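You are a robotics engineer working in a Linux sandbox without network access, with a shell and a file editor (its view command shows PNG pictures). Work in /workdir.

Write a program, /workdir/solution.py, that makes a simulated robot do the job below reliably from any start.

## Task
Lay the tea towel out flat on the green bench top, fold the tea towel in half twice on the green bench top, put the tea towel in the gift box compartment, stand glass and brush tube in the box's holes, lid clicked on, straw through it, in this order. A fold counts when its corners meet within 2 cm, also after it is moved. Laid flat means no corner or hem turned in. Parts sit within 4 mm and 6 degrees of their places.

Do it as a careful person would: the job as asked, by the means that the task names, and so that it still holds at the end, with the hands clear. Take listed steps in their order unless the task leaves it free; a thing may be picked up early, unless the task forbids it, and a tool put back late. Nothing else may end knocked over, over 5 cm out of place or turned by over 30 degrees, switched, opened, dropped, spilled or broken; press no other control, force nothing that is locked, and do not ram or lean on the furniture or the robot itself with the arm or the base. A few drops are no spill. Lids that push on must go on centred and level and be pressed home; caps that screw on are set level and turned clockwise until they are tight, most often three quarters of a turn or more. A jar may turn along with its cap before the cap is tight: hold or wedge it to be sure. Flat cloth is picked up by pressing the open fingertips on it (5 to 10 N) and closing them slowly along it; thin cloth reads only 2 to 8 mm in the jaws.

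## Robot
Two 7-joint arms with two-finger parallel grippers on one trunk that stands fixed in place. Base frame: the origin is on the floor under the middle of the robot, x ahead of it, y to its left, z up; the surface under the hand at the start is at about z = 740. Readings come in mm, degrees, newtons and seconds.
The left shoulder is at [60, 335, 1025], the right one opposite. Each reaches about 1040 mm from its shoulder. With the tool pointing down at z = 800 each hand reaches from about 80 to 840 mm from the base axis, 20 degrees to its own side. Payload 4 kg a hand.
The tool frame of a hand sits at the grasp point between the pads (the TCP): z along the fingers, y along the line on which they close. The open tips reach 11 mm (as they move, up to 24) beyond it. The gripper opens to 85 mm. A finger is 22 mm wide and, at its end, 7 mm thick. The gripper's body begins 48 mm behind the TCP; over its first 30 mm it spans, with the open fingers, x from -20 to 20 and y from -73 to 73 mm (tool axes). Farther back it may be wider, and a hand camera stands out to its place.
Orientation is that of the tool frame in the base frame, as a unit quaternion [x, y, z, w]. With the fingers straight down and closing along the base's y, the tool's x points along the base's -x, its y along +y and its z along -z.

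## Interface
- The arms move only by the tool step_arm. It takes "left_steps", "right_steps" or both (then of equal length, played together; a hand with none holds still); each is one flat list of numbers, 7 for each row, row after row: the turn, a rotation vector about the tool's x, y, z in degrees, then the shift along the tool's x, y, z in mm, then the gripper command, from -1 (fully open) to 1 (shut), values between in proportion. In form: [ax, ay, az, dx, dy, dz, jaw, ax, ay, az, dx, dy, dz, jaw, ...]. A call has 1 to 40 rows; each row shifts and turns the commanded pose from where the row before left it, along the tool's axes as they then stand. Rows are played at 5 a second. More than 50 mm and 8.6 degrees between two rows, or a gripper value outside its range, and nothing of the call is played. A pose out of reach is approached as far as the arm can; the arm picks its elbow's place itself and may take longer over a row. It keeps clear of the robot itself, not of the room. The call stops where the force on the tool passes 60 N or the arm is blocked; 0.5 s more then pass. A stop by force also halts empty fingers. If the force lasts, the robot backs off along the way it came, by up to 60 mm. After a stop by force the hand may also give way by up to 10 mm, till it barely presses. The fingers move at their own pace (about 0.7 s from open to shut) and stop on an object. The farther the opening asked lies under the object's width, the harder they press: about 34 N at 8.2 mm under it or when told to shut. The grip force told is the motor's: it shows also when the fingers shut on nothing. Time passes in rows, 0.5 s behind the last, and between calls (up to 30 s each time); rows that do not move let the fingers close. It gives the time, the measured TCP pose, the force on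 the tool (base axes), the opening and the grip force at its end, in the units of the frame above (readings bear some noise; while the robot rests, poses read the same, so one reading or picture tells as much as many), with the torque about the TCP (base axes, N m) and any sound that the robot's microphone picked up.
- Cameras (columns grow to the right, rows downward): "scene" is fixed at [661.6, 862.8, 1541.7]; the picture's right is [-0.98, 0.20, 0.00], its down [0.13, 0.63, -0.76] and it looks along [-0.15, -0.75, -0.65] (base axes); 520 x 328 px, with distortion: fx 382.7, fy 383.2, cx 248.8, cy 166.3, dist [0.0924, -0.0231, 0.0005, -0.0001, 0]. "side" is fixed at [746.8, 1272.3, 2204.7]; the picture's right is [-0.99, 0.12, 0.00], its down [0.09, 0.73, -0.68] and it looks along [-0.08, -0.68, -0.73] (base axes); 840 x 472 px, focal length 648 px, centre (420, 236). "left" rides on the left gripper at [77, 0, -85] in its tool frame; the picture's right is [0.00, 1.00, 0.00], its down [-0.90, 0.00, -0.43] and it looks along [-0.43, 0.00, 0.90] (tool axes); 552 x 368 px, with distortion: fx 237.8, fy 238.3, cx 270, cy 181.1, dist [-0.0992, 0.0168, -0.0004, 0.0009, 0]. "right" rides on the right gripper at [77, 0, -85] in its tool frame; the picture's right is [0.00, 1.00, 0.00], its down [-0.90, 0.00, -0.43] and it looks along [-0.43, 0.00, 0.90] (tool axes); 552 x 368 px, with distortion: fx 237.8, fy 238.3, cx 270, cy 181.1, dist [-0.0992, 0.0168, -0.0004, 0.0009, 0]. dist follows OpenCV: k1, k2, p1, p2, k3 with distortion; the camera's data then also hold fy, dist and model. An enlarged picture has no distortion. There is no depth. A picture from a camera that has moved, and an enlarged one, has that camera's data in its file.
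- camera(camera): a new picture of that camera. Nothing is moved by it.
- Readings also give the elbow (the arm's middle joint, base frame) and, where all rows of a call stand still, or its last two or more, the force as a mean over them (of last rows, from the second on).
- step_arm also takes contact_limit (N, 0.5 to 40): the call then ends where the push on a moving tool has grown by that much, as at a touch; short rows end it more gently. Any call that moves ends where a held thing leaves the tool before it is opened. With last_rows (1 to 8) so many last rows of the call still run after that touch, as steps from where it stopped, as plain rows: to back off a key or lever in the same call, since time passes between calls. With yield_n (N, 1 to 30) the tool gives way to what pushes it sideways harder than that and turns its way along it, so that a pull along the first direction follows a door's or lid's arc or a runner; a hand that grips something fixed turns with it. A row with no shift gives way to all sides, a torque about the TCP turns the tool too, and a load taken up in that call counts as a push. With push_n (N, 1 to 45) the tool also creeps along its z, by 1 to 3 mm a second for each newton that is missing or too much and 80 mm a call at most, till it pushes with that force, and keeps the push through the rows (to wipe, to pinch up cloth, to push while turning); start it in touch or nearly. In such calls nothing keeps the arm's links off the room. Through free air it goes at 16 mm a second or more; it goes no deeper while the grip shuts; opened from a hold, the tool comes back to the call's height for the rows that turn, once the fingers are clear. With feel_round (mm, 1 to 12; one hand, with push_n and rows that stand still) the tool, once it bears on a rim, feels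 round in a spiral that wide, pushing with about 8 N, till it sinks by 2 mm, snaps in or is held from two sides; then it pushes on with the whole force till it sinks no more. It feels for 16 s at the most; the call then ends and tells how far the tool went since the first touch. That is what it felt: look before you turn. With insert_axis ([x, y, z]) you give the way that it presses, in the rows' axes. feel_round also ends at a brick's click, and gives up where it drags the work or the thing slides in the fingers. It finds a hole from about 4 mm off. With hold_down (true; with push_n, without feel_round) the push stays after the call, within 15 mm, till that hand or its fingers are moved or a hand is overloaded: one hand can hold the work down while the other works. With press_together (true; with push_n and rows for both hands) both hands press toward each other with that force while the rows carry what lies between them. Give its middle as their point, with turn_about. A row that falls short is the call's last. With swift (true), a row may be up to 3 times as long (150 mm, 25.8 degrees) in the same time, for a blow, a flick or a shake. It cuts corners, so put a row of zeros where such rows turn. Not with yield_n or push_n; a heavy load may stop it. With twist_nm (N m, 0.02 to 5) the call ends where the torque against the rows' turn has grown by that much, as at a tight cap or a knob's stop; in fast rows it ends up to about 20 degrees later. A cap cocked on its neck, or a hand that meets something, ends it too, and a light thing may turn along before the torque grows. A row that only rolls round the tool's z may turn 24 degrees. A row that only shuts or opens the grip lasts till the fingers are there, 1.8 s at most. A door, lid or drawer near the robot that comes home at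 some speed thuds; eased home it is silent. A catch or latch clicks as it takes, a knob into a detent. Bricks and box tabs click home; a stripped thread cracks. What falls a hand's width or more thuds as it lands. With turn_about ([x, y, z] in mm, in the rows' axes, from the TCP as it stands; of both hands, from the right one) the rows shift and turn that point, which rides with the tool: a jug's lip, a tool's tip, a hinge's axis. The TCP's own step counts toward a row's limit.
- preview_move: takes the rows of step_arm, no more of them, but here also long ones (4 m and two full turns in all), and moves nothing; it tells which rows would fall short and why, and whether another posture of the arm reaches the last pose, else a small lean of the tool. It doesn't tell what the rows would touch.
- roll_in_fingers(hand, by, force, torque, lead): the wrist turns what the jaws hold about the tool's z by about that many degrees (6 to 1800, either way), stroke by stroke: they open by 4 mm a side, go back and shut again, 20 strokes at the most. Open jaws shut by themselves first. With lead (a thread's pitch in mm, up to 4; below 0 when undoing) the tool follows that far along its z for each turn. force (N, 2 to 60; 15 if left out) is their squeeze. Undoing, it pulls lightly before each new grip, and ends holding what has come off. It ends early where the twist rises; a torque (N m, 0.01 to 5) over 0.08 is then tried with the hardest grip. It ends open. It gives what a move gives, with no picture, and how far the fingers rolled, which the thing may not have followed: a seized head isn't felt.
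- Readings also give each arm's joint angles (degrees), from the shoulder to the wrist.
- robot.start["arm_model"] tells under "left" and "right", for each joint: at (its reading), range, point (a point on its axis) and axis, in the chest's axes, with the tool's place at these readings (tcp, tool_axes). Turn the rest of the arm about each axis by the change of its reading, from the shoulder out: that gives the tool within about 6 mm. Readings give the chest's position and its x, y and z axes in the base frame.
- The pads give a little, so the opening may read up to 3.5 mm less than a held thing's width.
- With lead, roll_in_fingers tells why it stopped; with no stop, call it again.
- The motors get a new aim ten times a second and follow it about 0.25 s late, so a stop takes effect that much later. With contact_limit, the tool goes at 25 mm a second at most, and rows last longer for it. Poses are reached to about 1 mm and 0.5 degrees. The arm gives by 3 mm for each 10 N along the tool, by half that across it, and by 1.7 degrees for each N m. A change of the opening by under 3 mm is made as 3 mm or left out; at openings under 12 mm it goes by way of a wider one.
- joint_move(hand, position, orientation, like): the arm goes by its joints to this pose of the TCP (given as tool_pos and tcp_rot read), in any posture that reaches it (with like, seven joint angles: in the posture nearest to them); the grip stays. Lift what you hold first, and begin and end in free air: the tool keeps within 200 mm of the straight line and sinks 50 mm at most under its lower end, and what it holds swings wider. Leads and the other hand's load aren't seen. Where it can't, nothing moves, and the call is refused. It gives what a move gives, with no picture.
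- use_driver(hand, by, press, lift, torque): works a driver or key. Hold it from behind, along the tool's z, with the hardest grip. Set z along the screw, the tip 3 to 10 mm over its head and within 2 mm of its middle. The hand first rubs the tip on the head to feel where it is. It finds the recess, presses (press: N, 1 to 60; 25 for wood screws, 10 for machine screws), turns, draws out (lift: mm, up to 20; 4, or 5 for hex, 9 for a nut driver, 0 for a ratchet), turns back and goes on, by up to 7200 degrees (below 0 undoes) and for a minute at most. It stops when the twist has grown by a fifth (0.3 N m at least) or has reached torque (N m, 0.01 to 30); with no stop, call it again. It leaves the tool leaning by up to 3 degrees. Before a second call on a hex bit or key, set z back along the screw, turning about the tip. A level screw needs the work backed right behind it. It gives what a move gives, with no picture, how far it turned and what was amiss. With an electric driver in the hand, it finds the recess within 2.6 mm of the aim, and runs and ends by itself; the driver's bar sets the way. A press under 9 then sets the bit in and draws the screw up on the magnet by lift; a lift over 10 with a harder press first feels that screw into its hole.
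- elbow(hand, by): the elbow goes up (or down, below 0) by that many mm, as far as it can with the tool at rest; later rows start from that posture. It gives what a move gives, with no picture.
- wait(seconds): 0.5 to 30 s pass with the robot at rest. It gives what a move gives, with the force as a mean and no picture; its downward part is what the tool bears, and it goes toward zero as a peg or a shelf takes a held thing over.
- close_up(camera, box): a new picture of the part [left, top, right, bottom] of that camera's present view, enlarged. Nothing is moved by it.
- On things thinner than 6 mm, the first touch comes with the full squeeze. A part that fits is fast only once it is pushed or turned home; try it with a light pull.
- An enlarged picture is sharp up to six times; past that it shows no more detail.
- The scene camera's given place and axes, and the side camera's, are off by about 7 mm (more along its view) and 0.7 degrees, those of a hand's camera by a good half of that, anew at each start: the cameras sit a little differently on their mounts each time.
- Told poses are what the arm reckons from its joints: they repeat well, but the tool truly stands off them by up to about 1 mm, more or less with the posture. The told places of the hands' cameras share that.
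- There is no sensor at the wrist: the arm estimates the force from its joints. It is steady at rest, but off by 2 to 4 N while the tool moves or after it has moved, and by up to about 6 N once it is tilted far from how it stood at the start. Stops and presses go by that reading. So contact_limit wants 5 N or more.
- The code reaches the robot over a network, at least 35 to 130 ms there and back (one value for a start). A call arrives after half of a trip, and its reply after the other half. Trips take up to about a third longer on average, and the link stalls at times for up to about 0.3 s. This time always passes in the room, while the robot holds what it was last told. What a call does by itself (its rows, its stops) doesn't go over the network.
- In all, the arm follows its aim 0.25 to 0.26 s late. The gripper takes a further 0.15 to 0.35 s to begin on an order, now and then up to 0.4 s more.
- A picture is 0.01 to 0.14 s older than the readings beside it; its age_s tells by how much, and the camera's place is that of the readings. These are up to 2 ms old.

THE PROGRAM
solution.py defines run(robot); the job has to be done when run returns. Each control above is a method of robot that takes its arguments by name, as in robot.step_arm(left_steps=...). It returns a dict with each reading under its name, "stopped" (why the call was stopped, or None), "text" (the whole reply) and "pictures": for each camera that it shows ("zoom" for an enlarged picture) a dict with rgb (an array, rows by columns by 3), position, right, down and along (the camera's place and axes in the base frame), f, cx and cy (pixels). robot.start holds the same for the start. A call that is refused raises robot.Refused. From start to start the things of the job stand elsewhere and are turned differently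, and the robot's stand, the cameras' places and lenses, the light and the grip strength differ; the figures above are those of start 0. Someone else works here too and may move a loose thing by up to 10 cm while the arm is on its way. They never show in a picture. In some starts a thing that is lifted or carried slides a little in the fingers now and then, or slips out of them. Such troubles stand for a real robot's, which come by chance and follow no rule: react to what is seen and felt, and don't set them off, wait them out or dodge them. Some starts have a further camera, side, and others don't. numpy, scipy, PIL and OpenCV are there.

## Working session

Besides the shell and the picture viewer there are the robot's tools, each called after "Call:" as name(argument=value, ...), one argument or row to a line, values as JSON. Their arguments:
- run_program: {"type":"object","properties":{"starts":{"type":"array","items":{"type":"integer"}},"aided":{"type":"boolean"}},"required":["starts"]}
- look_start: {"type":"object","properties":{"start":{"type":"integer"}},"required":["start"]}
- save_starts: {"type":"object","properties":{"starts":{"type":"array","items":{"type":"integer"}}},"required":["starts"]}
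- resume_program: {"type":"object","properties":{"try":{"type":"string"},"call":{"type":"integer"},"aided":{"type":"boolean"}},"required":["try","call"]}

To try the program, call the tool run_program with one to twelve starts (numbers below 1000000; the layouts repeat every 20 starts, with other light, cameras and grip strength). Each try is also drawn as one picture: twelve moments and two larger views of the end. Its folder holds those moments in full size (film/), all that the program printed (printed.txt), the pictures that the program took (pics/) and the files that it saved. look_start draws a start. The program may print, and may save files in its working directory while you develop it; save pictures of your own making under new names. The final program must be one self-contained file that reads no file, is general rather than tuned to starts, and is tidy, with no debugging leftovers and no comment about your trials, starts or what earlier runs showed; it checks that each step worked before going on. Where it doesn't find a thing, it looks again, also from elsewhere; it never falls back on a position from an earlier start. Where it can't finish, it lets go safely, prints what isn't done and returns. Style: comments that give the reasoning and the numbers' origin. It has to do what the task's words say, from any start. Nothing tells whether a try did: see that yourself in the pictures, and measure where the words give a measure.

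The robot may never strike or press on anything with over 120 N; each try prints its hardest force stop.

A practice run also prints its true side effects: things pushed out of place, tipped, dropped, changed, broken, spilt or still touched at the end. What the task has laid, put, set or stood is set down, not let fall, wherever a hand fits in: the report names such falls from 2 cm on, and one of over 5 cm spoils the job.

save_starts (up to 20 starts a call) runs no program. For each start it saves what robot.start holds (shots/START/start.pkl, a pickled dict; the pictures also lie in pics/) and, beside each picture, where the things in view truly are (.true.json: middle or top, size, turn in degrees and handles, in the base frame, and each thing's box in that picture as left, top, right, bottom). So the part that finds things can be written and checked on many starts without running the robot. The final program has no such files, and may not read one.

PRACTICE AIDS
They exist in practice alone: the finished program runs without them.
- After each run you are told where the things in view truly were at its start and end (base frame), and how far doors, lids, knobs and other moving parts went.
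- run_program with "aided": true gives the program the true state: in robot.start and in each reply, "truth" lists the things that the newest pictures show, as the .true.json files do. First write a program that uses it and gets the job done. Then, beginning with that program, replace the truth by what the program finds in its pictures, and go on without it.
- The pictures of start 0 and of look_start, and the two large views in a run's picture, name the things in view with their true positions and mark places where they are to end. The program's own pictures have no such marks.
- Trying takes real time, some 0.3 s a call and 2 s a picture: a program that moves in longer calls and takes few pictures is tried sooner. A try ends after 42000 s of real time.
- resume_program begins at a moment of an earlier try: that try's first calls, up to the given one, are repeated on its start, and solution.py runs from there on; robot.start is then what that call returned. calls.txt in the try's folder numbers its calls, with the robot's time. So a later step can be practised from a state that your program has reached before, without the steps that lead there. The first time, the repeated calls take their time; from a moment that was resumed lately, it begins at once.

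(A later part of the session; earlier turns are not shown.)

Call:
run_program(
  starts=[700,702,703,705,707,708,710,711,712,713,715,718],
  aided=true,
)

```text
start 700: the program ran to its end; ended at 464 s after 244 calls; force stops 0; side effects: none; picture: runs/043_start700/film.png
truly, at the start (base frame, mm): tea towel middle [381.0, 438.0, 765.0], its own corners [[478.0, 547.0, 762.0], [466.0, 467.0, 747.0], [316.0, 411.0, 777.0], [357.0, 492.0, 779.0]], 17% lying open; green bench top top [630.0, 230.0, 740.0], turned 90.0 degrees; gift box compartment top [529.0, -76.0, 744.0], turned -94.0 degrees; gift box middle [531.0, -40.0, 760.0], turned -94.0 degrees; gift glass middle [297.0, -28.0, 801.0], turned 91.0 degrees; short steel straw middle [298.0, -98.0, 822.0], turned 91.0 degrees; green brush tube middle [299.0, -154.0, 801.0], turned 91.0 degrees; dark gift lid middle [295.0, 54.0, 753.0], turned 91.0 degrees; narrow parts tray middle [297.0, -46.0, 754.0], turned -89.0 degrees
truly, at the end (base frame, mm): tea towel middle [539.0, -66.0, 748.0], its own corners [[443.0, 8.0, 747.0], [448.0, 8.0, 751.0], [440.0, 16.0, 745.0], [447.0, 12.0, 747.0]], 26% lying open; green bench top top [630.0, 230.0, 740.0], turned 90.0 degrees; gift box compartment top [529.0, -76.0, 744.0], turned -94.0 degrees; gift box middle [531.0, -40.0, 760.0], turned -94.0 degrees; gift glass middle [444.0, 77.0, 800.0], turned 100.0 degrees; short steel straw middle [443.0, 78.0, 826.0], turned 103.0 degrees; green brush tube middle [524.0, 70.0, 800.0], turned 87.0 degrees; dark gift lid middle [444.0, 77.0, 857.0], turned 99.0 degrees; narrow parts tray middle [296.0, -46.0, 754.0], turned -89.0 degrees
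The gift box is packed.

start 702: the program ran to its end; ended at 437 s after 233 calls; force stops 0; side effects: none; picture: runs/043_start702/film.png
truly, at the start (base frame, mm): tea towel middle [440.0, 440.0, 765.0], its own corners [[537.0, 543.0, 748.0], [520.0, 448.0, 742.0], [348.0, 357.0, 741.0], [416.0, 488.0, 788.0]], 19% lying open; green bench top top [630.0, 280.0, 740.0], turned 90.0 degrees; gift box compartment top [649.0, 102.0, 744.0], turned 43.0 degrees; gift box middle [623.0, 77.0, 760.0], turned 43.0 degrees; gift glass middle [305.0, 35.0, 801.0], turned 87.0 degrees; short steel straw middle [301.0, -35.0, 822.0], turned 87.0 degrees; green brush tube middle [299.0, -91.0, 801.0], turned 87.0 degrees; dark gift lid middle [309.0, 117.0, 753.0], turned 87.0 degrees; narrow parts tray middle [304.0, 17.0, 754.0], turned -93.0 degrees
truly, at the end (base frame, mm): tea towel middle [644.0, 96.0, 748.0], its own corners [[528.0, 117.0, 751.0], [523.0, 116.0, 750.0], [519.0, 118.0, 748.0], [516.0, 117.0, 747.0]], 27% lying open; green bench top top [630.0, 280.0, 740.0], turned 90.0 degrees; gift box compartment top [649.0, 102.0, 744.0], turned 43.0 degrees; gift box middle [623.0, 77.0, 760.0], turned 43.0 degrees; gift glass middle [607.0, -67.0, 800.0], turned 102.0 degrees; short steel straw middle [606.0, -66.0, 827.0], turned 102.0 degrees; green brush tube middle [552.0, -8.0, 800.0], turned 99.0 degrees; dark gift lid middle [607.0, -67.0, 855.0], turned 96.0 degrees
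The gift box is packed.

start 703: the program ran to its end; ended at 450 s after 244 calls; force stops 0; side effects: none; picture: runs/043_start703/film.png
truly, at the start (base frame, mm): tea towel middle [375.0, 412.0, 762.0], its own corners [[497.0, 489.0, 753.0], [481.0, 415.0, 741.0], [270.0, 330.0, 741.0], [430.0, 448.0, 788.0]], 24% lying open; green bench top top [630.0, 230.0, 740.0], turned 90.0 degrees; gift box compartment top [601.0, 103.0, 744.0], turned 103.0 degrees; gift box middle [609.0, 68.0, 760.0], turned 103.0 degrees; gift glass middle [291.0, -44.0, 801.0], turned 90.0 degrees; short steel straw middle [291.0, -114.0, 822.0], turned 90.0 degrees; green brush tube middle [291.0, -170.0, 801.0], turned 90.0 degrees; dark gift lid middle [291.0, 38.0, 753.0], turned 90.0 degrees; narrow parts tray middle [291.0, -62.0, 754.0], turned -90.0 degrees
truly, at the end (base frame, mm): tea towel middle [606.0, 111.0, 752.0], its own corners [[493.0, 155.0, 749.0], [496.0, 154.0, 751.0], [485.0, 161.0, 745.0], [500.0, 158.0, 747.0]], 25% lying open; green bench top top [630.0, 230.0, 740.0], turned 90.0 degrees; gift box compartment top [602.0, 104.0, 744.0], turned 103.0 degrees; gift box middle [610.0, 69.0, 760.0], turned 103.0 degrees; gift glass middle [728.0, -15.0, 800.0], turned 156.0 degrees; short steel straw middle [292.0, -112.0, 823.0], turned 105.0 degrees; green brush tube middle [649.0, -34.0, 800.0], turned 115.0 degrees; dark gift lid middle [728.0, -15.0, 855.0], turned 157.0 degrees; narrow parts tray middle [290.0, -61.0, 754.0], turned -90.0 degrees
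Stopped: the lid was not found. Not done: the straw through the lid.

start 705: the program ran to its end; ended at 600 s after 291 calls; force stops 0; side effects: none; picture: runs/043_start705/film.png
truly, at the start (base frame, mm): tea towel middle [401.0, 485.0, 760.0], its own corners [[481.0, 603.0, 755.0], [504.0, 536.0, 747.0], [357.0, 334.0, 741.0], [393.0, 563.0, 741.0]], 23% lying open; green bench top top [630.0, 280.0, 740.0], turned 90.0 degrees; gift box compartment top [575.0, -30.0, 744.0], turned -92.0 degrees; gift box middle [576.0, 6.0, 760.0], turned -92.0 degrees; gift glass middle [306.0, -34.0, 801.0], turned 86.0 degrees; short steel straw middle [301.0, -104.0, 822.0], turned 86.0 degrees; green brush tube middle [297.0, -160.0, 801.0], turned 86.0 degrees; dark gift lid middle [312.0, 47.0, 753.0], turned 86.0 degrees; narrow parts tray middle [305.0, -52.0, 754.0], turned -94.0 degrees
truly, at the end (base frame, mm): tea towel middle [579.0, -24.0, 748.0], its own corners [[484.0, 51.0, 758.0], [484.0, 50.0, 756.0], [478.0, 49.0, 749.0], [477.0, 50.0, 746.0]], 26% lying open; green bench top top [630.0, 280.0, 740.0], turned 90.0 degrees; gift box compartment top [575.0, -30.0, 744.0], turned -92.0 degrees; gift box middle [577.0, 6.0, 760.0], turned -92.0 degrees; gift glass middle [487.0, 119.0, 800.0], turned 100.0 degrees; short steel straw middle [487.0, 120.0, 827.0], turned 100.0 degrees; green brush tube middle [566.0, 116.0, 800.0], turned 100.0 degrees; dark gift lid middle [487.0, 119.0, 857.0], turned 100.0 degrees; narrow parts tray middle [305.0, -52.0, 754.0], turned -94.0 degrees
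The gift box is packed.

start 707: the program ran to its end; ended at 435 s after 232 calls; force stops 0; side effects: none; picture: runs/043_start707/film.png
truly, at the start (base frame, mm): tea towel middle [439.0, 398.0, 762.0], its own corners [[551.0, 497.0, 757.0], [521.0, 409.0, 741.0], [362.0, 295.0, 741.0], [399.0, 457.0, 781.0]], 20% lying open; green bench top top [630.0, 230.0, 740.0], turned 90.0 degrees; gift box compartment top [587.0, -70.0, 744.0], turned -82.0 degrees; gift box middle [582.0, -35.0, 760.0], turned -82.0 degrees; gift glass middle [300.0, -33.0, 801.0], turned 89.0 degrees; short steel straw middle [299.0, -103.0, 822.0], turned 89.0 degrees; green brush tube middle [297.0, -159.0, 801.0], turned 89.0 degrees; dark gift lid middle [302.0, 49.0, 753.0], turned 89.0 degrees; narrow parts tray middle [300.0, -51.0, 754.0], turned -91.0 degrees
truly, at the end (base frame, mm): tea towel middle [589.0, -58.0, 748.0], its own corners [[475.0, -3.0, 746.0], [483.0, -4.0, 750.0], [479.0, -5.0, 752.0], [487.0, -2.0, 752.0]], 26% lying open; green bench top top [630.0, 230.0, 740.0], turned 90.0 degrees; gift box compartment top [587.0, -70.0, 744.0], turned -82.0 degrees; gift box middle [582.0, -35.0, 760.0], turned -82.0 degrees; gift glass middle [473.0, 61.0, 800.0], turned 101.0 degrees; short steel straw middle [474.0, 60.0, 826.0], turned 99.0 degrees; green brush tube middle [552.0, 72.0, 800.0], turned 100.0 degrees; dark gift lid middle [473.0, 61.0, 857.0], turned 100.0 degrees; narrow parts tray middle [300.0, -51.0, 754.0], turned -91.0 degrees
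The gift box is packed.

start 708: the program ran to its end; ended at 435 s after 236 calls; force stops 0; side effects: none; picture: runs/043_start708/film.png
truly, at the start (base frame, mm): tea towel middle [455.0, 444.0, 768.0], its own corners [[553.0, 548.0, 760.0], [540.0, 455.0, 747.0], [389.0, 351.0, 741.0], [433.0, 521.0, 775.0]], 18% lying open; green bench top top [630.0, 230.0, 740.0], turned 90.0 degrees; gift box compartment top [709.0, 21.0, 744.0], turned 11.0 degrees; gift box middle [674.0, 14.0, 760.0], turned 11.0 degrees; gift glass middle [317.0, -59.0, 801.0], turned 91.0 degrees; short steel straw middle [318.0, -129.0, 822.0], turned 91.0 degrees; green brush tube middle [319.0, -185.0, 801.0], turned 91.0 degrees; dark gift lid middle [315.0, 23.0, 753.0], turned 91.0 degrees; narrow parts tray middle [317.0, -77.0, 754.0], turned -89.0 degrees
truly, at the end (base frame, mm): tea towel middle [708.0, 23.0, 749.0], its own corners [[615.0, 109.0, 747.0], [612.0, 109.0, 745.0], [612.0, 98.0, 752.0], [614.0, 95.0, 748.0]], 26% lying open; green bench top top [630.0, 230.0, 740.0], turned 90.0 degrees; gift box compartment top [710.0, 21.0, 744.0], turned 11.0 degrees; gift box middle [674.0, 14.0, 760.0], turned 11.0 degrees; gift glass middle [586.0, -101.0, 800.0], turned 100.0 degrees; short steel straw middle [587.0, -100.0, 826.0], turned 92.0 degrees; green brush tube middle [570.0, -22.0, 800.0], turned 94.0 degrees; dark gift lid middle [587.0, -101.0, 857.0], turned 103.0 degrees
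The gift box is packed.

start 710: the program ran to its end; ended at 531 s after 278 calls; force stops 0; side effects: none; picture: runs/043_start710/film.png
truly, at the start (base frame, mm): tea towel middle [372.0, 376.0, 764.0], its own corners [[433.0, 502.0, 755.0], [477.0, 387.0, 741.0], [287.0, 290.0, 741.0], [412.0, 370.0, 763.0]], 21% lying open; green bench top top [630.0, 230.0, 740.0], turned 90.0 degrees; gift box compartment top [537.0, -181.0, 744.0], turned -94.0 degrees; gift box middle [539.0, -145.0, 760.0], turned -94.0 degrees; gift glass middle [303.0, -32.0, 801.0], turned 92.0 degrees; short steel straw middle [305.0, -102.0, 822.0], turned 92.0 degrees; green brush tube middle [307.0, -158.0, 801.0], turned 92.0 degrees; dark gift lid middle [300.0, 50.0, 753.0], turned 92.0 degrees; narrow parts tray middle [303.0, -50.0, 754.0], turned -88.0 degrees
truly, at the end (base frame, mm): tea towel middle [543.0, -171.0, 748.0], its own corners [[448.0, -93.0, 763.0], [447.0, -94.0, 761.0], [447.0, -93.0, 760.0], [459.0, -101.0, 745.0]], 26% lying open; green bench top top [630.0, 230.0, 740.0], turned 90.0 degrees; gift box compartment top [538.0, -181.0, 744.0], turned -94.0 degrees; gift box middle [540.0, -145.0, 760.0], turned -94.0 degrees; gift glass middle [455.0, -29.0, 800.0], turned 101.0 degrees; short steel straw middle [455.0, -29.0, 826.0], turned 104.0 degrees; green brush tube middle [535.0, -34.0, 800.0], turned 100.0 degrees; dark gift lid middle [455.0, -29.0, 855.0], turned 104.0 degrees; narrow parts tray middle [304.0, -50.0, 754.0], turned -88.0 degrees
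The gift box is packed.

start 711: the program ran to its end; ended at 520 s after 262 calls; force stops 0; side effects: none; picture: runs/043_start711/film.png
truly, at the start (base frame, mm): tea towel middle [402.0, 439.0, 764.0], its own corners [[496.0, 541.0, 749.0], [497.0, 487.0, 749.0], [367.0, 381.0, 820.0], [454.0, 518.0, 778.0]], 20% lying open; green bench top top [630.0, 230.0, 740.0], turned 90.0 degrees; gift box compartment top [594.0, 78.0, 744.0], turned 114.0 degrees; gift box middle [609.0, 45.0, 760.0], turned 114.0 degrees; gift glass middle [300.0, -78.0, 801.0], turned 92.0 degrees; short steel straw middle [302.0, -148.0, 822.0], turned 92.0 degrees; green brush tube middle [304.0, -204.0, 801.0], turned 92.0 degrees; dark gift lid middle [297.0, 4.0, 753.0], turned 92.0 degrees; narrow parts tray middle [300.0, -96.0, 754.0], turned -88.0 degrees
truly, at the end (base frame, mm): tea towel middle [593.0, 89.0, 748.0], its own corners [[469.0, 116.0, 748.0], [476.0, 115.0, 751.0], [470.0, 107.0, 753.0], [476.0, 110.0, 753.0]], 27% lying open; green bench top top [630.0, 230.0, 740.0], turned 90.0 degrees; gift box compartment top [594.0, 78.0, 744.0], turned 114.0 degrees; gift box middle [609.0, 45.0, 760.0], turned 114.0 degrees; gift glass middle [741.0, -16.0, 800.0], turned 152.0 degrees; short steel straw middle [740.0, -16.0, 826.0], turned 154.0 degrees; green brush tube middle [669.0, -49.0, 800.0], turned 137.0 degrees; dark gift lid middle [741.0, -16.0, 857.0], turned 154.0 degrees
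The gift box is packed.

start 712: the program ran to its end; ended at 452 s after 234 calls; force stops 0; side effects: none; picture: runs/043_start712/film.png
truly, at the start (base frame, mm): tea towel middle [459.0, 380.0, 762.0], its own corners [[592.0, 455.0, 757.0], [560.0, 375.0, 743.0], [359.0, 328.0, 741.0], [433.0, 436.0, 763.0]], 23% lying open; green bench top top [630.0, 230.0, 740.0], turned 90.0 degrees; gift box compartment top [568.0, -44.0, 744.0], turned -72.0 degrees; gift box middle [557.0, -10.0, 760.0], turned -72.0 degrees; gift glass middle [297.0, -73.0, 801.0], turned 92.0 degrees; short steel straw middle [299.0, -143.0, 822.0], turned 92.0 degrees; green brush tube middle [302.0, -199.0, 801.0], turned 92.0 degrees; dark gift lid middle [293.0, 9.0, 753.0], turned 92.0 degrees; narrow parts tray middle [297.0, -91.0, 754.0], turned -88.0 degrees
truly, at the end (base frame, mm): tea towel middle [573.0, -35.0, 748.0], its own corners [[455.0, -2.0, 748.0], [454.0, 2.0, 746.0], [457.0, 3.0, 750.0], [460.0, 3.0, 749.0]], 26% lying open; green bench top top [630.0, 230.0, 740.0], turned 90.0 degrees; gift box compartment top [569.0, -43.0, 744.0], turned -72.0 degrees; gift box middle [558.0, -9.0, 760.0], turned -72.0 degrees; gift glass middle [434.0, 68.0, 800.0], turned 101.0 degrees; short steel straw middle [435.0, 69.0, 826.0], turned 101.0 degrees; green brush tube middle [511.0, 92.0, 800.0], turned 100.0 degrees; dark gift lid middle [435.0, 68.0, 857.0], turned 101.0 degrees; narrow parts tray middle [298.0, -91.0, 754.0], turned -87.0 degrees
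The gift box is packed.

start 713: the program ran to its end; ended at 500 s after 250 calls; force stops 0; side effects: none; picture: runs/043_start713/film.png
truly, at the start (base frame, mm): tea towel middle [399.0, 420.0, 763.0], its own corners [[456.0, 535.0, 741.0], [484.0, 442.0, 741.0], [306.0, 312.0, 742.0], [442.0, 476.0, 784.0]], 22% lying open; green bench top top [630.0, 280.0, 740.0], turned 90.0 degrees; gift box compartment top [566.0, 19.0, 744.0], turned -104.0 degrees; gift box middle [575.0, 54.0, 760.0], turned -104.0 degrees; gift glass middle [313.0, 25.0, 801.0], turned 92.0 degrees; short steel straw middle [315.0, -45.0, 822.0], turned 92.0 degrees; green brush tube middle [316.0, -101.0, 801.0], turned 92.0 degrees; dark gift lid middle [311.0, 107.0, 753.0], turned 92.0 degrees; narrow parts tray middle [314.0, 7.0, 754.0], turned -88.0 degrees
truly, at the end (base frame, mm): tea towel middle [572.0, 26.0, 748.0], its own corners [[499.0, 127.0, 746.0], [502.0, 130.0, 745.0], [495.0, 119.0, 755.0], [494.0, 117.0, 754.0]], 27% lying open; green bench top top [630.0, 280.0, 740.0], turned 90.0 degrees; gift box compartment top [566.0, 19.0, 744.0], turned -104.0 degrees; gift box middle [575.0, 54.0, 760.0], turned -104.0 degrees; gift glass middle [511.0, 183.0, 800.0], turned 98.0 degrees; short steel straw middle [512.0, 184.0, 826.0], turned 100.0 degrees; green brush tube middle [588.0, 164.0, 800.0], turned 100.0 degrees; dark gift lid middle [511.0, 183.0, 855.0], turned 100.0 degrees; narrow parts tray middle [314.0, 7.0, 754.0], turned -88.0 degrees
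The gift box is packed.

start 715: the program ran to its end; ended at 1159 s after 463 calls; force stops 0; side effects: none; picture: runs/043_start715/film.png
truly, at the start (base frame, mm): tea towel middle [411.0, 395.0, 761.0], its own corners [[540.0, 489.0, 760.0], [531.0, 405.0, 741.0], [334.0, 366.0, 741.0], [347.0, 464.0, 744.0]], 24% lying open; green bench top top [630.0, 230.0, 740.0], turned 90.0 degrees; gift box compartment top [587.0, 130.0, 744.0], turned 92.0 degrees; gift box middle [588.0, 94.0, 760.0], turned 92.0 degrees; gift glass middle [339.0, -64.0, 801.0], turned 90.0 degrees; short steel straw middle [340.0, -134.0, 822.0], turned 90.0 degrees; green brush tube middle [340.0, -190.0, 801.0], turned 90.0 degrees; dark gift lid middle [339.0, 18.0, 753.0], turned 90.0 degrees; narrow parts tray middle [339.0, -82.0, 754.0], turned -90.0 degrees
truly, at the end (base frame, mm): tea towel middle [448.0, 539.0, 743.0], its own corners [[542.0, 766.0, 746.0], [310.0, 736.0, 742.0], [334.0, 303.0, 747.0], [591.0, 363.0, 751.0]], 89% lying open; green bench top top [630.0, 230.0, 740.0], turned 90.0 degrees; gift box compartment top [587.0, 130.0, 744.0], turned 92.0 degrees; gift box middle [588.0, 94.0, 760.0], turned 92.0 degrees; gift glass middle [339.0, -64.0, 801.0], turned 90.0 degrees; short steel straw middle [340.0, -134.0, 822.0], turned 90.0 degrees; green brush tube middle [340.0, -190.0, 801.0], turned 90.0 degrees; dark gift lid middle [339.0, 18.0, 753.0], turned 90.0 degrees
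Stopped: the towel does not lie flat. Not done: the towel, folded twice, in the box; the glass in its hole; the brush tube in its hole; the lid on the glass; the straw through the lid.

start 718: the program ran to its end; ended at 476 s after 253 calls; force stops 0; side effects: none; picture: runs/043_start718/film.png
truly, at the start (base frame, mm): tea towel middle [416.0, 418.0, 765.0], its own corners [[504.0, 533.0, 752.0], [496.0, 435.0, 746.0], [323.0, 329.0, 741.0], [435.0, 455.0, 775.0]], 19% lying open; green bench top top [630.0, 230.0, 740.0], turned 90.0 degrees; gift box compartment top [581.0, -46.0, 744.0], turned -68.0 degrees; gift box middle [568.0, -12.0, 760.0], turned -68.0 degrees; gift glass middle [300.0, -26.0, 801.0], turned 93.0 degrees; short steel straw middle [304.0, -96.0, 822.0], turned 93.0 degrees; green brush tube middle [307.0, -152.0, 801.0], turned 93.0 degrees; dark gift lid middle [295.0, 56.0, 753.0], turned 93.0 degrees; narrow parts tray middle [301.0, -44.0, 754.0], turned -87.0 degrees
truly, at the end (base frame, mm): tea towel middle [580.0, -34.0, 749.0], its own corners [[453.0, -14.0, 745.0], [458.0, -13.0, 750.0], [459.0, -16.0, 753.0], [463.0, -12.0, 757.0]], 26% lying open; green bench top top [630.0, 230.0, 740.0], turned 90.0 degrees; gift box compartment top [581.0, -45.0, 744.0], turned -68.0 degrees; gift box middle [568.0, -12.0, 760.0], turned -68.0 degrees; gift glass middle [438.0, 54.0, 800.0], turned 100.0 degrees; short steel straw middle [438.0, 53.0, 826.0], turned 100.0 degrees; green brush tube middle [512.0, 84.0, 800.0], turned 109.0 degrees; dark gift lid middle [438.0, 54.0, 857.0], turned 100.0 degrees; narrow parts tray middle [300.0, -44.0, 754.0], turned -87.0 degrees
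The gift box is packed.
```

```bash
cd /workdir; cp -r f f043; for s in 700 702 703 705 707 708 710 711 712 713 718; do echo == $s; grep -E '^(LONG|STATE|CURL|FOLD|  beyond|CLAMPED|BOX|FAILED|TOWEL DONE|FINAL|LOST|CRASH|  SET|  SLIP)' runs/043_start$s/log.txt | cut -c1-170; done
```

```text
== 700
STATE 0.2 patches [0, 144, 0, 157] sides [61, 182, 188, 220] skew -90 z [37, 37, 39, 22] at [-49.0, 23.0]
LONG 429 [538.9, 358.5]
STATE 0.5 patches [0, 0, 40, 65] sides [154, 400, 52, 431] skew 106 z [1, 2, 29, 29] at [176.0, 161.0]
LONG 449 [534.4, 338.8]
STATE 0.5 patches [429, 0, 94, 94] sides [156, 436, 13, 476] skew 31 z [1, 1, 1, 1] at [139.0, 175.0]
LONG 482 [393.4, 390.8]
STATE 1.0 patches [477, 519, 515, 429] sides [282, 435, 294, 427] skew 16 z [1, 1, 1, 1] at [-7.0, 1.0]
STATE 1.0 patches [495, 526, 517, 479] sides [291, 435, 296, 434] skew 10 z [1, 1, 1, 1] at [13.0, 24.0]
CURL 1 -0.9 true 1.0 [0.9, 0.1]
CURL 1 -1.2 true 1.0 [1.0, 0.1]
CURL -1 -2.6 true 1.0 [0.8, 0.1]
CURL -1 -0.0 true 1.0 [0.7, 0.1]
FOLD1 443 154 [434, 144, 443, 147] patches [643, 564] [[-2.0, -3.0, -1.0], [2.0, 6.0, 2.0]]
FOLD2 216 153 patch 632 side -1 ['max', 8, 'xy', 7, [[3, 2, 3], [-2, 2, 6], [2, -2, 1], [-4, 0, 3]]]
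  beyond [-1.5, -2.0]
CLAMPED w 4.8 ['max', 8, 'xy', 6, [[-2, -3, 24], [1, 0, 23], [-2, 0, 22], [2, 2, 20]]]
BOX ['max', 13, 'xy', 11, [[-2, -3, 7], [4, -3, 11], [-4, 5, 5], [2, 2, 7]]]
TOWEL DONE 340.5 real 3143
FINAL 13
== 702
STATE 0.2 patches [0, 0, 42, 42] sides [71, 266, 10, 292] skew 19 z [1, 1, 8, 8] at [-22.0, -117.0]
LONG 419 [513.5, 432.2]
STATE 0.4 patches [0, 495, 9, 0] sides [190, 369, 69, 403] skew 134 z [5, 1, 10, 10] at [162.0, 68.0]
LONG 460 [449.4, 424.8]
STATE 1.0 patches [508, 465, 522, 92] sides [295, 439, 276, 427] skew -3 z [1, 4, 4, 1] at [-2.0, 44.0]
STATE 1.0 patches [551, 474, 533, 499] sides [295, 438, 292, 430] skew -4 z [1, 3, 5, 1] at [4.0, 40.0]
CURL -1 0.5 true 1.0 [0.9, 0.1]
CURL -1 1.1 true 3.0 [0.8, 0.1]
CURL 1 4.1 true 5.0 [0.8, -0.1]
CURL 1 -1.0 true 1.0 [0.9, 0.3]
FOLD1 444 156 [438, 148, 443, 146] patches [481, 531] [[-6.0, 3.0, 3.0], [-1.0, -1.0, -2.0]]
FOLD2 216 151 patch 726 side 1 ['max', 8, 'xy', 7, [[-1, -4, 7], [-1, 0, 6], [2, 2, 4], [0, 3, 3]]]
  beyond [-3.0, 0.5]
CLAMPED w 4.8 ['max', 4, 'xy', 4, [[2, 1, 24], [0, -1, 24], [-2, 1, 24], [-1, -1, 22]]]
BOX ['max', 13, 'xy', 12, [[6, 0, 11], [2, -1, 10], [-2, 1, 8], [-6, 0, 7]]]
TOWEL DONE 318.4 real 2817
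FINAL 13
== 703
STATE 0.2 patches [0, 488, 0, 0] sides [95, 172, 202, 255] skew -53 z [1, 1, 48, 13] at [-68.0, -130.0]
LONG 496 [440.0, 387.1]
STATE 1.0 patches [483, 569, 477, 441] sides [289, 433, 294, 432] skew 18 z [15, 1, 1, 1] at [0.0, 4.0]
STATE 1.0 patches [528, 560, 461, 456] sides [292, 433, 295, 436] skew 16 z [8, 1, 1, 1] at [15.0, 20.0]
CURL 1 -0.1 true 1.0 [0.9, 0.1]
CURL 1 0.4 true 1.0 [0.9, 0.1]
CURL -1 4.4 true 8.0 [0.9, 0.1]
CURL -1 -0.6 true 1.0 [0.8, 0.1]
FOLD1 443 155 [428, 147, 440, 147] patches [720, 497] [[0.0, -3.0, -2.0], [3.0, 8.0, 2.0]]
FOLD2 215 155 patch 576 side -1 ['max', 16, 'xy', 16, [[4, 1, 5], [2, 2, 7], [4, -3, 1], [-10, 1, 3]]]
  beyond [0.0, -0.5]
CLAMPED w 5.2 ['max', 16, 'xy', 14, [[-3, -2, 24], [-2, -2, 26], [-4, 0, 23], [8, 6, 17]]]
BOX ['max', 15, 'xy', 15, [[0, -2, 9], [2, -3, 11], [-8, 3, 5], [6, 1, 7]]]
TOWEL DONE 286.1 real 2242
  SET FAILED the lid was not found [290.9, -112.3]
  SET FAILED the lid was not found [290.9, -112.8]
  SET FAILED the lid was not found [290.2, -111.4]
LOST Traceback (most recent call last):
== 705
STATE 0.2 patches [447, 150, 33, 0] sides [206, 190, 101, 224] skew 105 z [1, 1, 15, 7] at [-30.0, 37.0]
LONG 482 [383.7, 423.5]
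STATE 1.0 patches [468, 560, 587, 270] sides [295, 434, 288, 418] skew -19 z [1, 1, 2, 8] at [1.0, 26.0]
STATE 1.0 patches [472, 551, 553, 490] sides [297, 430, 296, 434] skew -15 z [1, 1, 3, 2] at [26.0, 28.0]
CURL 1 2.2 true 3.0 [0.8, 0.1]
CURL 1 1.3 true 2.0 [0.9, 0.1]
CURL -1 -0.6 true 1.0 [0.9, 0.1]
CURL -1 -0.4 true 1.0 [0.8, 0.1]
FOLD1 444 154 [434, 147, 441, 147] patches [587, 675] [[-2.0, 2.0, -1.0], [3.0, -6.0, 6.0]]
FAILED the arm does not reach its aim ['fold_again', 'strip_to_edge', 'slide', 'move']
STATE 0.5 patches [0, 589, 702, 0] sides [145, 432, 148, 397] skew 15 z [4, 3, 1, 7] at [56.0, 165.0]
LONG 479 [417.2, 402.8]
STATE 1.0 patches [396, 490, 499, 245] sides [291, 435, 246, 422] skew -17 z [1, 3, 1, 1] at [-13.0, 33.0]
STATE 1.0 patches [544, 472, 497, 454] sides [299, 437, 294, 435] skew -12 z [1, 3, 1, 6] at [15.0, 10.0]
CURL 1 -1.2 true 1.0 [0.7, 0.1]
CURL 1 4.4 true 6.0 [0.9, 0.1]
CURL -1 -1.5 true 1.0 [1.0, 0.1]
CURL -1 1.5 true 3.0 [0.8, 0.1]
FOLD1 444 154 [432, 147, 443, 147] patches [481, 555] [[1.0, -4.0, 2.0], [2.0, 2.0, -4.0]]
FOLD2 217 152 patch 576 side -1 ['max', 10, 'xy', 6, [[-1, -2, 10], [-2, -1, 9], [3, 2, 2], [1, 2, 1]]]
  beyond [-1.5, -3.5]
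CLAMPED w 5.0 ['max', 10, 'xy', 8, [[-2, 3, 25], [0, 3, 22], [-1, -4, 22], [3, -3, 18]]]
BOX ['max', 14, 'xy', 7, [[3, 1, 18], [3, 0, 16], [-3, -1, 9], [-4, 0, 6]]]
TOWEL DONE 468.1 real 3795
FINAL 14
== 707
STATE 0.2 patches [0, 0, 0, 546] sides [69, 194, 130, 276] skew -61 z [1, 1, 41, 17] at [-23.0, 7.0]
LONG 433 [539.5, 354.2]
STATE 0.4 patches [0, 0, 38, 38] sides [98, 434, 0, 463] skew 29 z [1, 1, 18, 18] at [168.0, 166.0]
LONG 468 [459.0, 356.9]
STATE 1.0 patches [333, 461, 450, 560] sides [289, 436, 293, 416] skew 8 z [9, 9, 1, 1] at [-6.0, 12.0]
STATE 1.0 patches [483, 479, 450, 569] sides [293, 433, 292, 430] skew 6 z [1, 9, 1, 1] at [12.0, 29.0]
CURL 1 0.3 true 1.0 [0.8, 0.1]
CURL 1 -0.8 true 1.0 [0.9, 0.1]
CURL -1 -1.6 true 1.0 [0.9, 0.1]
CURL -1 5.0 true 9.0 [0.8, 0.1]
FOLD1 446 154 [435, 146, 441, 144] patches [531, 504] [[-3.0, -3.0, -1.0], [1.0, 4.0, 4.0]]
FOLD2 216 155 patch 666 side -1 ['max', 8, 'xy', 8, [[2, 0, 3], [-3, 0, 6], [3, 3, 9], [-3, -2, 9]]]
  beyond [1.5, 4.0]
CLAMPED w 4.8 ['max', 8, 'xy', 7, [[-1, -1, 22], [3, 1, 20], [-1, -3, 25], [0, 4, 25]]]
BOX ['max', 13, 'xy', 11, [[-6, 0, 6], [2, 0, 10], [-2, -2, 12], [5, 2, 12]]]
TOWEL DONE 310.8 real 2650
FINAL 13
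== 708
STATE 0.2 patches [0, 0, 0, 128] sides [61, 180, 171, 234] skew -73 z [1, 1, 35, 20] at [25.0, -19.0]
LONG 514 [493.1, 335.4]
STATE 1.0 patches [357, 522, 587, 380] sides [278, 433, 292, 426] skew 31 z [9, 1, 1, 3] at [6.0, 11.0]
STATE 1.0 patches [450, 537, 585, 436] sides [289, 432, 296, 436] skew 14 z [1, 1, 1, 1] at [58.0, 67.0]
CURL -1 -1.7 true 1.0 [0.8, 0.1]
CURL -1 0.2 true 1.0 [0.6, 0.1]
CURL 1 -0.6 true 1.0 [0.9, 0.1]
CURL 1 -1.0 true 1.0 [1.1, 0.2]
FOLD1 446 156 [434, 146, 446, 147] patches [724, 605] [[-2.0, -5.0, -1.0], [2.0, 10.0, 1.0]]
FOLD2 218 153 patch 582 side 1 ['max', 12, 'xy', 12, [[6, -2, 3], [2, 0, 1], [0, 2, 5], [-6, 0, 4]]]
  beyond [-1.5, -1.0]
CLAMPED w 5.2 ['max', 12, 'xy', 11, [[-3, 5, 23], [-1, 2, 21], [-1, -3, 25], [4, -4, 20]]]
BOX ['max', 14, 'xy', 14, [[2, 6, 7], [-1, 6, 5], [-2, -5, 12], [1, -8, 8]]]
TOWEL DONE 287.5 real 2316
  SET FAILED the lid was not found [319.9, -128.8]
FINAL 14
== 710
STATE 0.2 patches [0, 0, 258, 270] sides [72, 260, 117, 230] skew 81 z [1, 1, 15, 1] at [-91.0, -29.0]
LONG 452 [489.2, 358.9]
STATE 0.4 patches [0, 0, 270, 270] sides [89, 422, 23, 471] skew 44 z [1, 1, 1, 1] at [148.0, 155.0]
LONG 477 [475.2, 336.6]
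STATE 0.6 patches [229, 519, 0, 0] sides [284, 453, 50, 413] skew -108 z [1, 1, 1, 1] at [4.0, 45.0]
LONG 477 [465.9, 342.6]
STATE 1.0 patches [535, 501, 461, 258] sides [297, 436, 270, 417] skew -23 z [12, 4, 1, 2] at [5.0, 27.0]
STATE 1.0 patches [639, 506, 447, 479] sides [300, 437, 290, 436] skew -8 z [14, 4, 1, 1] at [25.0, 11.0]
CURL 1 1.2 true 1.0 [0.8, 0.1]
CURL 1 1.4 true 1.0 [0.8, 0.1]
CURL -1 12.3 true 14.0 [0.9, 0.1]
CURL -1 2.3 true 4.0 [0.9, 0.1]
FOLD1 448 154 [438, 143, 447, 147] patches [515, 546] [[0.0, 5.0, -7.0], [2.0, -6.0, 1.0]]
FOLD2 220 150 patch 564 side -1 ['max', 10, 'xy', 6, [[0, 0, 10], [2, 2, 9], [1, 0, 7], [-3, -2, 1]]]
  beyond [-1.5, -0.5]
CLAMPED w 6.0 ['max', 26, 'xy', 19, [[-5, 1, 27], [-5, 0, 25], [-5, 1, 23], [14, -1, 10]]]
BOX ['max', 23, 'xy', 14, [[-2, 2, 23], [-3, 1, 21], [-3, 2, 21], [9, -6, 5]]]
TOWEL DONE 399.0 real 3485
FINAL 23
== 711
STATE 0.2 patches [0, 0, 0, 33] sides [88, 158, 200, 211] skew -33 z [80, 80, 80, 9] at [-47.0, -88.0]
LONG 502 [454.2, 372.5]
STATE 1.0 patches [207, 533, 571, 0] sides [275, 435, 247, 432] skew 39 z [1, 1, 1, 1] at [16.0, 16.0]
STATE 1.0 patches [432, 522, 569, 11] sides [288, 435, 253, 436] skew 33 z [1, 1, 1, 1] at [51.0, 43.0]
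STATE 1.0 patches [456, 506, 488, 0] sides [293, 429, 281, 417] skew 29 z [1, 1, -4, 5] at [122.0, 107.0]
LONG 432 [396.5, 511.5]
STATE 1.0 patches [0, 420, 486, 247] sides [280, 432, 282, 406] skew 2 z [1, 11, 1, 1] at [14.0, 44.0]
STATE 1.0 patches [564, 429, 474, 560] sides [294, 432, 294, 433] skew 9 z [1, 11, 1, 1] at [27.0, 31.0]
CURL 1 0.7 true 1.0 [0.8, 0.1]
CURL 1 0.0 true 1.0 [0.8, 0.1]
CURL -1 0.4 true 1.0 [0.9, 0.1]
CURL -1 10.8 true 11.0 [0.8, 0.1]
FOLD1 444 156 [434, 147, 442, 147] patches [535, 497] [[-1.0, -2.0, -1.0], [4.0, 10.0, 10.0]]
FOLD2 222 152 patch 760 side -1 ['max', 13, 'xy', 13, [[1, -3, 3], [-6, -1, 6], [6, 3, 8], [0, 1, 9]]]
  beyond [6.0, 2.5]
CLAMPED w 5.3 ['max', 13, 'xy', 11, [[-1, 2, 22], [4, 4, 20], [-3, -5, 26], [0, 0, 25]]]
BOX ['max', 11, 'xy', 11, [[-4, 4, 8], [4, 4, 11], [-2, -6, 13], [4, -2, 13]]]
TOWEL DONE 386.6 real 3143
FINAL 10
== 712
STATE 0.2 patches [222, 0, 0, 101] sides [159, 183, 190, 189] skew -121 z [3, 1, 23, 17] at [11.0, -77.0]
LONG 465 [422.3, 429.8]
STATE 0.3 patches [0, 294, 328, 81] sides [75, 466, 35, 449] skew 0 z [1, 1, 1, 1] at [133.0, 143.0]
LONG 459 [413.7, 444.0]
STATE 1.0 patches [409, 506, 519, 49] sides [291, 430, 249, 434] skew -12 z [1, 1, 1, 8] at [-2.0, 36.0]
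STATE 1.0 patches [441, 513, 519, 411] sides [293, 427, 286, 434] skew -9 z [1, 1, 1, 1] at [45.0, -17.0]
CURL 1 -1.1 true 1.0 [0.6, 0.1]
CURL 1 -0.8 true 1.0 [0.8, 0.1]
CURL -1 -0.9 true 1.0 [1.1, 0.1]
CURL -1 -0.5 true 1.0 [0.9, 0.1]
FOLD1 444 155 [431, 146, 438, 147] patches [612, 645] [[-4.0, 3.0, 0.0], [3.0, -8.0, 2.0]]
FOLD2 220 151 patch 490 side -1 ['max', 8, 'xy', 8, [[2, 4, 5], [-2, 0, 2], [2, -4, 6], [-2, -2, 5]]]
  beyond [3.0, -3.5]
CLAMPED w 4.4 ['max', 11, 'xy', 10, [[1, -6, 21], [2, 0, 19], [-3, 4, 26], [0, 2, 22]]]
BOX ['max', 7, 'xy', 7, [[-2, -4, 8], [-3, 0, 6], [1, 2, 10], [3, 2, 9]]]
TOWEL DONE 325.8 real 2655
FINAL 7
== 713
STATE 0.2 patches [0, 504, 238, 357] sides [81, 270, 59, 242] skew 9 z [2, 2, 1, 1] at [-70.0, -92.0]
LONG 490 [345.7, 478.4]
STATE 0.6 patches [6, 465, 492, 0] sides [263, 399, 122, 412] skew 154 z [14, 1, 17, 17] at [103.0, 54.0]
LONG 508 [358.5, 438.0]
STATE 1.0 patches [465, 535, 540, 279] sides [293, 435, 285, 402] skew -17 z [2, 1, 1, 4] at [3.0, 25.0]
STATE 1.0 patches [450, 555, 533, 330] sides [292, 437, 292, 428] skew -8 z [1, 1, 1, 1] at [41.0, -14.0]
STATE 1.0 patches [452, 546, 540, 342] sides [293, 435, 294, 430] skew -8 z [1, 1, 1, 1] at [73.0, -48.0]
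CURL 1 1.3 true 1.0 [0.7, 0.1]
CURL 1 -0.2 true 1.0 [0.8, 0.1]
CURL -1 -2.2 true 1.0 [1.0, 0.1]
CURL -1 -2.8 true 1.0 [0.9, 0.1]
FOLD1 446 157 [428, 146, 441, 149] patches [573, 607] [[-2.0, 4.0, -1.0], [0.0, -5.0, 1.0]]
FOLD2 222 155 patch 699 side -1 ['max', 15, 'xy', 12, [[0, -3, 2], [-4, -5, 1], [2, 3, 11], [2, 5, 10]]]
  beyond [1.5, -2.0]
CLAMPED w 6.1 ['max', 11, 'xy', 10, [[-1, 3, 21], [0, 5, 20], [0, -2, 25], [0, -5, 24]]]
BOX ['max', 17, 'xy', 15, [[2, 4, 6], [4, 7, 5], [-2, -4, 15], [-3, -6, 14]]]
TOWEL DONE 373.3 real 3346
FINAL 18
== 718
STATE 0.2 patches [0, 0, 0, 81] sides [32, 230, 125, 277] skew -87 z [1, 1, 35, 12] at [-34.0, -53.0]
LONG 499 [435.9, 386.0]
STATE 1.0 patches [200, 537, 542, 465] sides [289, 433, 295, 426] skew 22 z [21, 1, 1, 1] at [7.0, -2.0]
LONG 459 [529.7, 379.5]
STATE 1.0 patches [294, 443, 477, 551] sides [286, 438, 291, 409] skew 5 z [7, 1, 6, 6] at [-12.0, 46.0]
STATE 1.0 patches [452, 454, 468, 544] sides [294, 437, 295, 428] skew 5 z [5, 1, 5, 5] at [2.0, 37.0]
CURL 1 2.4 true 5.0 [0.8, 0.1]
CURL 1 3.9 true 5.0 [0.8, 0.1]
CURL -1 2.5 true 5.0 [0.9, 0.1]
CURL -1 -1.6 true 1.0 [0.8, 0.1]
FOLD1 443 155 [431, 129, 441, 147] patches [504, 506] [[-2.0, -1.0, -5.0], [-1.0, 3.0, 5.0]]
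FOLD2 216 151 patch 675 side -1 ['max', 11, 'xy', 6, [[2, -1, 1], [0, 0, 3], [2, 1, 4], [-4, -1, 10]]]
  beyond [0.0, -2.0]
CLAMPED w 4.8 ['max', 6, 'xy', 5, [[-1, -2, 21], [0, 1, 21], [-1, -1, 23], [1, 3, 23]]]
BOX ['max', 16, 'xy', 10, [[-5, 0, 5], [0, 1, 11], [1, -2, 13], [5, 2, 17]]]
TOWEL DONE 356.8 real 3288
FINAL 16
```

```bash
cd /workdir; grep -E '^(edge|LONG|START|SLANT|STATE|STROKE|  NO ROOM|CURL|FOLD|  beyond|CLAMPED|BOX|FAILED|TOWEL DONE|FINAL|LOST|CRASH)' runs/043_start715/log.txt | cut -c1-170; tail -32 runs/043_start703/log.txt | cut -c1-170
```

```text
edge 225.5 y0 302.1
STATE 0.2 patches [0, 0, 353, 283] sides [170, 204, 86, 244] skew 108 z [1, 4, 20, 1] at [-26.0, -132.0]
START tongue False
LONG 463 [439.5, 429.2]
STATE 0.4 patches [0, 0, 342, 342] sides [87, 460, 21, 478] skew 21 z [1, 1, 8, 8] at [148.0, 88.0]
START tongue False
LONG 314 [534.5, 545.2]
STATE 0.4 patches [0, 0, 153, 0] sides [169, 300, 133, 255] skew 99 z [1, 1, 5, 5] at [196.0, 166.0]
START tongue False
LONG 458 [432.2, 441.6]
SLANT -0.0
STATE 0.4 patches [263, 263, 0, 18] sides [2, 513, 218, 430] skew 81 z [13, 13, 3, 1] at [104.0, 39.0]
START tongue False
LONG 501 [538.0, 331.1]
SLANT -0.6
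STATE 1.0 patches [168, 492, 486, 513] sides [260, 436, 295, 434] skew 13 z [1, 3, 1, 5] at [4.0, 11.0]
STROKE 22
  NO ROOM
START RN True
LONG 467 [437.0, 424.3]
SLANT 0.3
STATE 0.8 patches [0, 515, 569, 146] sides [235, 432, 264, 379] skew -2 z [13, 6, 1, 1] at [23.0, 20.0]
START tongue False
LONG 464 [501.4, 387.7]
SLANT 0.2
STATE 0.9 patches [0, 474, 486, 270] sides [243, 435, 280, 384] skew 2 z [6, 1, 2, 1] at [17.0, 20.0]
START RF True
LONG 446 [463.4, 432.0]
SLANT 0.6
STATE 0.7 patches [0, 414, 0, 384] sides [252, 487, 37, 409] skew -72 z [1, 10, 1, 1] at [6.0, 43.0]
START tongue False
LONG 480 [423.4, 418.1]
SLANT 0.4
STATE 0.9 patches [63, 551, 522, 126] sides [221, 436, 270, 426] skew -55 z [8, 8, 4, 15] at [18.0, 23.0]
START RF True
LONG 429 [472.8, 446.8]
SLANT -0.6
STATE 0.9 patches [0, 463, 355, 146] sides [212, 439, 280, 444] skew -30 z [1, 7, 5, 2] at [23.0, -25.0]
START RN True
LONG 495 [397.6, 421.6]
SLANT 0.3
STATE 0.8 patches [0, 571, 535, 193] sides [216, 438, 278, 429] skew -40 z [1, 7, 3, 13] at [-7.0, 12.0]
START tongue False
LONG 495 [382.0, 433.8]
SLANT 0.3
STATE 0.9 patches [0, 544, 549, 191] sides [235, 436, 279, 435] skew -52 z [1, 9, 4, 20] at [1.0, 25.0]
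STROKE 22
STATE 1.0 patches [0, 555, 524, 261] sides [285, 440, 290, 398] skew -53 z [1, 8, 4, 11] at [19.0, 14.0]
STROKE 22
STATE 1.0 patches [0, 0, 531, 436] sides [294, 437, 295, 399] skew -47 z [1, 10, 4, 8] at [73.0, -40.0]
START RF True
LONG 436 [442.1, 461.4]
SLANT -0.4
STATE 1.0 patches [526, 513, 270, 477] sides [292, 438, 291, 429] skew -5 z [2, 9, 9, 6] at [0.0, -4.0]
STROKE 0
  NO ROOM
START RF True
LONG 433 [409.2, 494.4]
SLANT -0.2
STATE 0.8 patches [459, 558, 531, 418] sides [289, 433, 283, 309] skew -11 z [4, 6, 12, 4] at [47.0, -55.0]
START tongue False
LONG 459 [392.4, 473.9]
SLANT -0.3
STATE 0.9 patches [0, 468, 344, 522] sides [264, 432, 290, 399] skew 5 z [1, 8, 6, 6] at [2.0, -23.0]
STROKE 22
  NO ROOM
START RF True
LONG 473 [408.5, 439.3]
SLANT -0.3
STATE 1.0 patches [186, 558, 542, 27] sides [283, 436, 258, 420] skew 7 z [1, 6, 8, 1] at [18.0, 13.0]
STROKE 0
  NO ROOM
START RN True
LONG 467 [431.9, 429.3]
SLANT 0.3
FAILED the towel does not lie flat ['lay_flat']
LOST Traceback (most recent call last):
  look the lid [716.6, -8.2] 1030.0 [([727.0, -14.0], 0.81)]
CHECK the lid [-0.0, 0.3] 865.5 [([727.0, -15.0, 857.0], 0)]
  touch [-0.2, -0.6, 865.7] [0.3, -0.5, 1.6] [21.7, -11.3]
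  TEXT heard: snap
  press 15 [0.7, -1.5, 864.8] [-0.7, 0.4, 14.7]
  look the lid [716.6, -7.9] 1030.0 [([727.0, -14.0], 0.82)]
CHECK the lid [0.1, -0.4] 864.0 [([728.0, -15.0, 855.0], 0)]
LID True [847.0, 864.0]
  look the straw [288.0, -102.0] 1065 [([291.0, -112.0], 1.0)]
pick the straw [290.9, -112.3] [-0.3, 0.8, 911.5] [[291.0, -114.0]]
  grip 8.0 26.1 [0.1, -1.1, 1.9] [10, 43, -67, 111, 56, 33, -16]
  SET FAILED the lid was not found [290.9, -112.3]
  look the straw [290.9, -100.3] 1065 [([291.0, -113.0], 1.0)]
pick the straw [290.9, -112.8] [-0.3, 1.1, 911.9] [[291.0, -114.0]]
  grip 7.6 26.5 [-0.3, -1.5, 0.7] [11, 42, -64, 112, 53, 31, -14]
  SET FAILED the lid was not found [290.9, -112.8]
  look the straw [290.9, -100.8] 1065 [([290.0, -111.0], 1.0)]
pick the straw [290.2, -111.4] [-0.1, 0.6, 911.9] [[291.0, -113.0]]
  grip 7.6 26.7 [1.0, -0.6, 0.2] [12, 41, -63, 111, 50, 31, -11]
  SET FAILED the lid was not found [290.2, -111.4]
LOST Traceback (most recent call last):
  File "solution.py", line 1674, in run
    stand(arms, eyes, STRAW_PART, tray, lid)
    ~~~~~^^^^^^^^^^^^^^^^^^^^^^^^^^^^^^^^^^^
  File "solution.py", line 1593, in stand
    raise trouble
  File "solution.py", line 1580, in stand
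    place = set_in(arms, eyes, part, near)
  File "solution.py", line 1524, in set_in
    raise Failed(place.name + ' was not found')
<run_path>.Failed: the lid was not found
```

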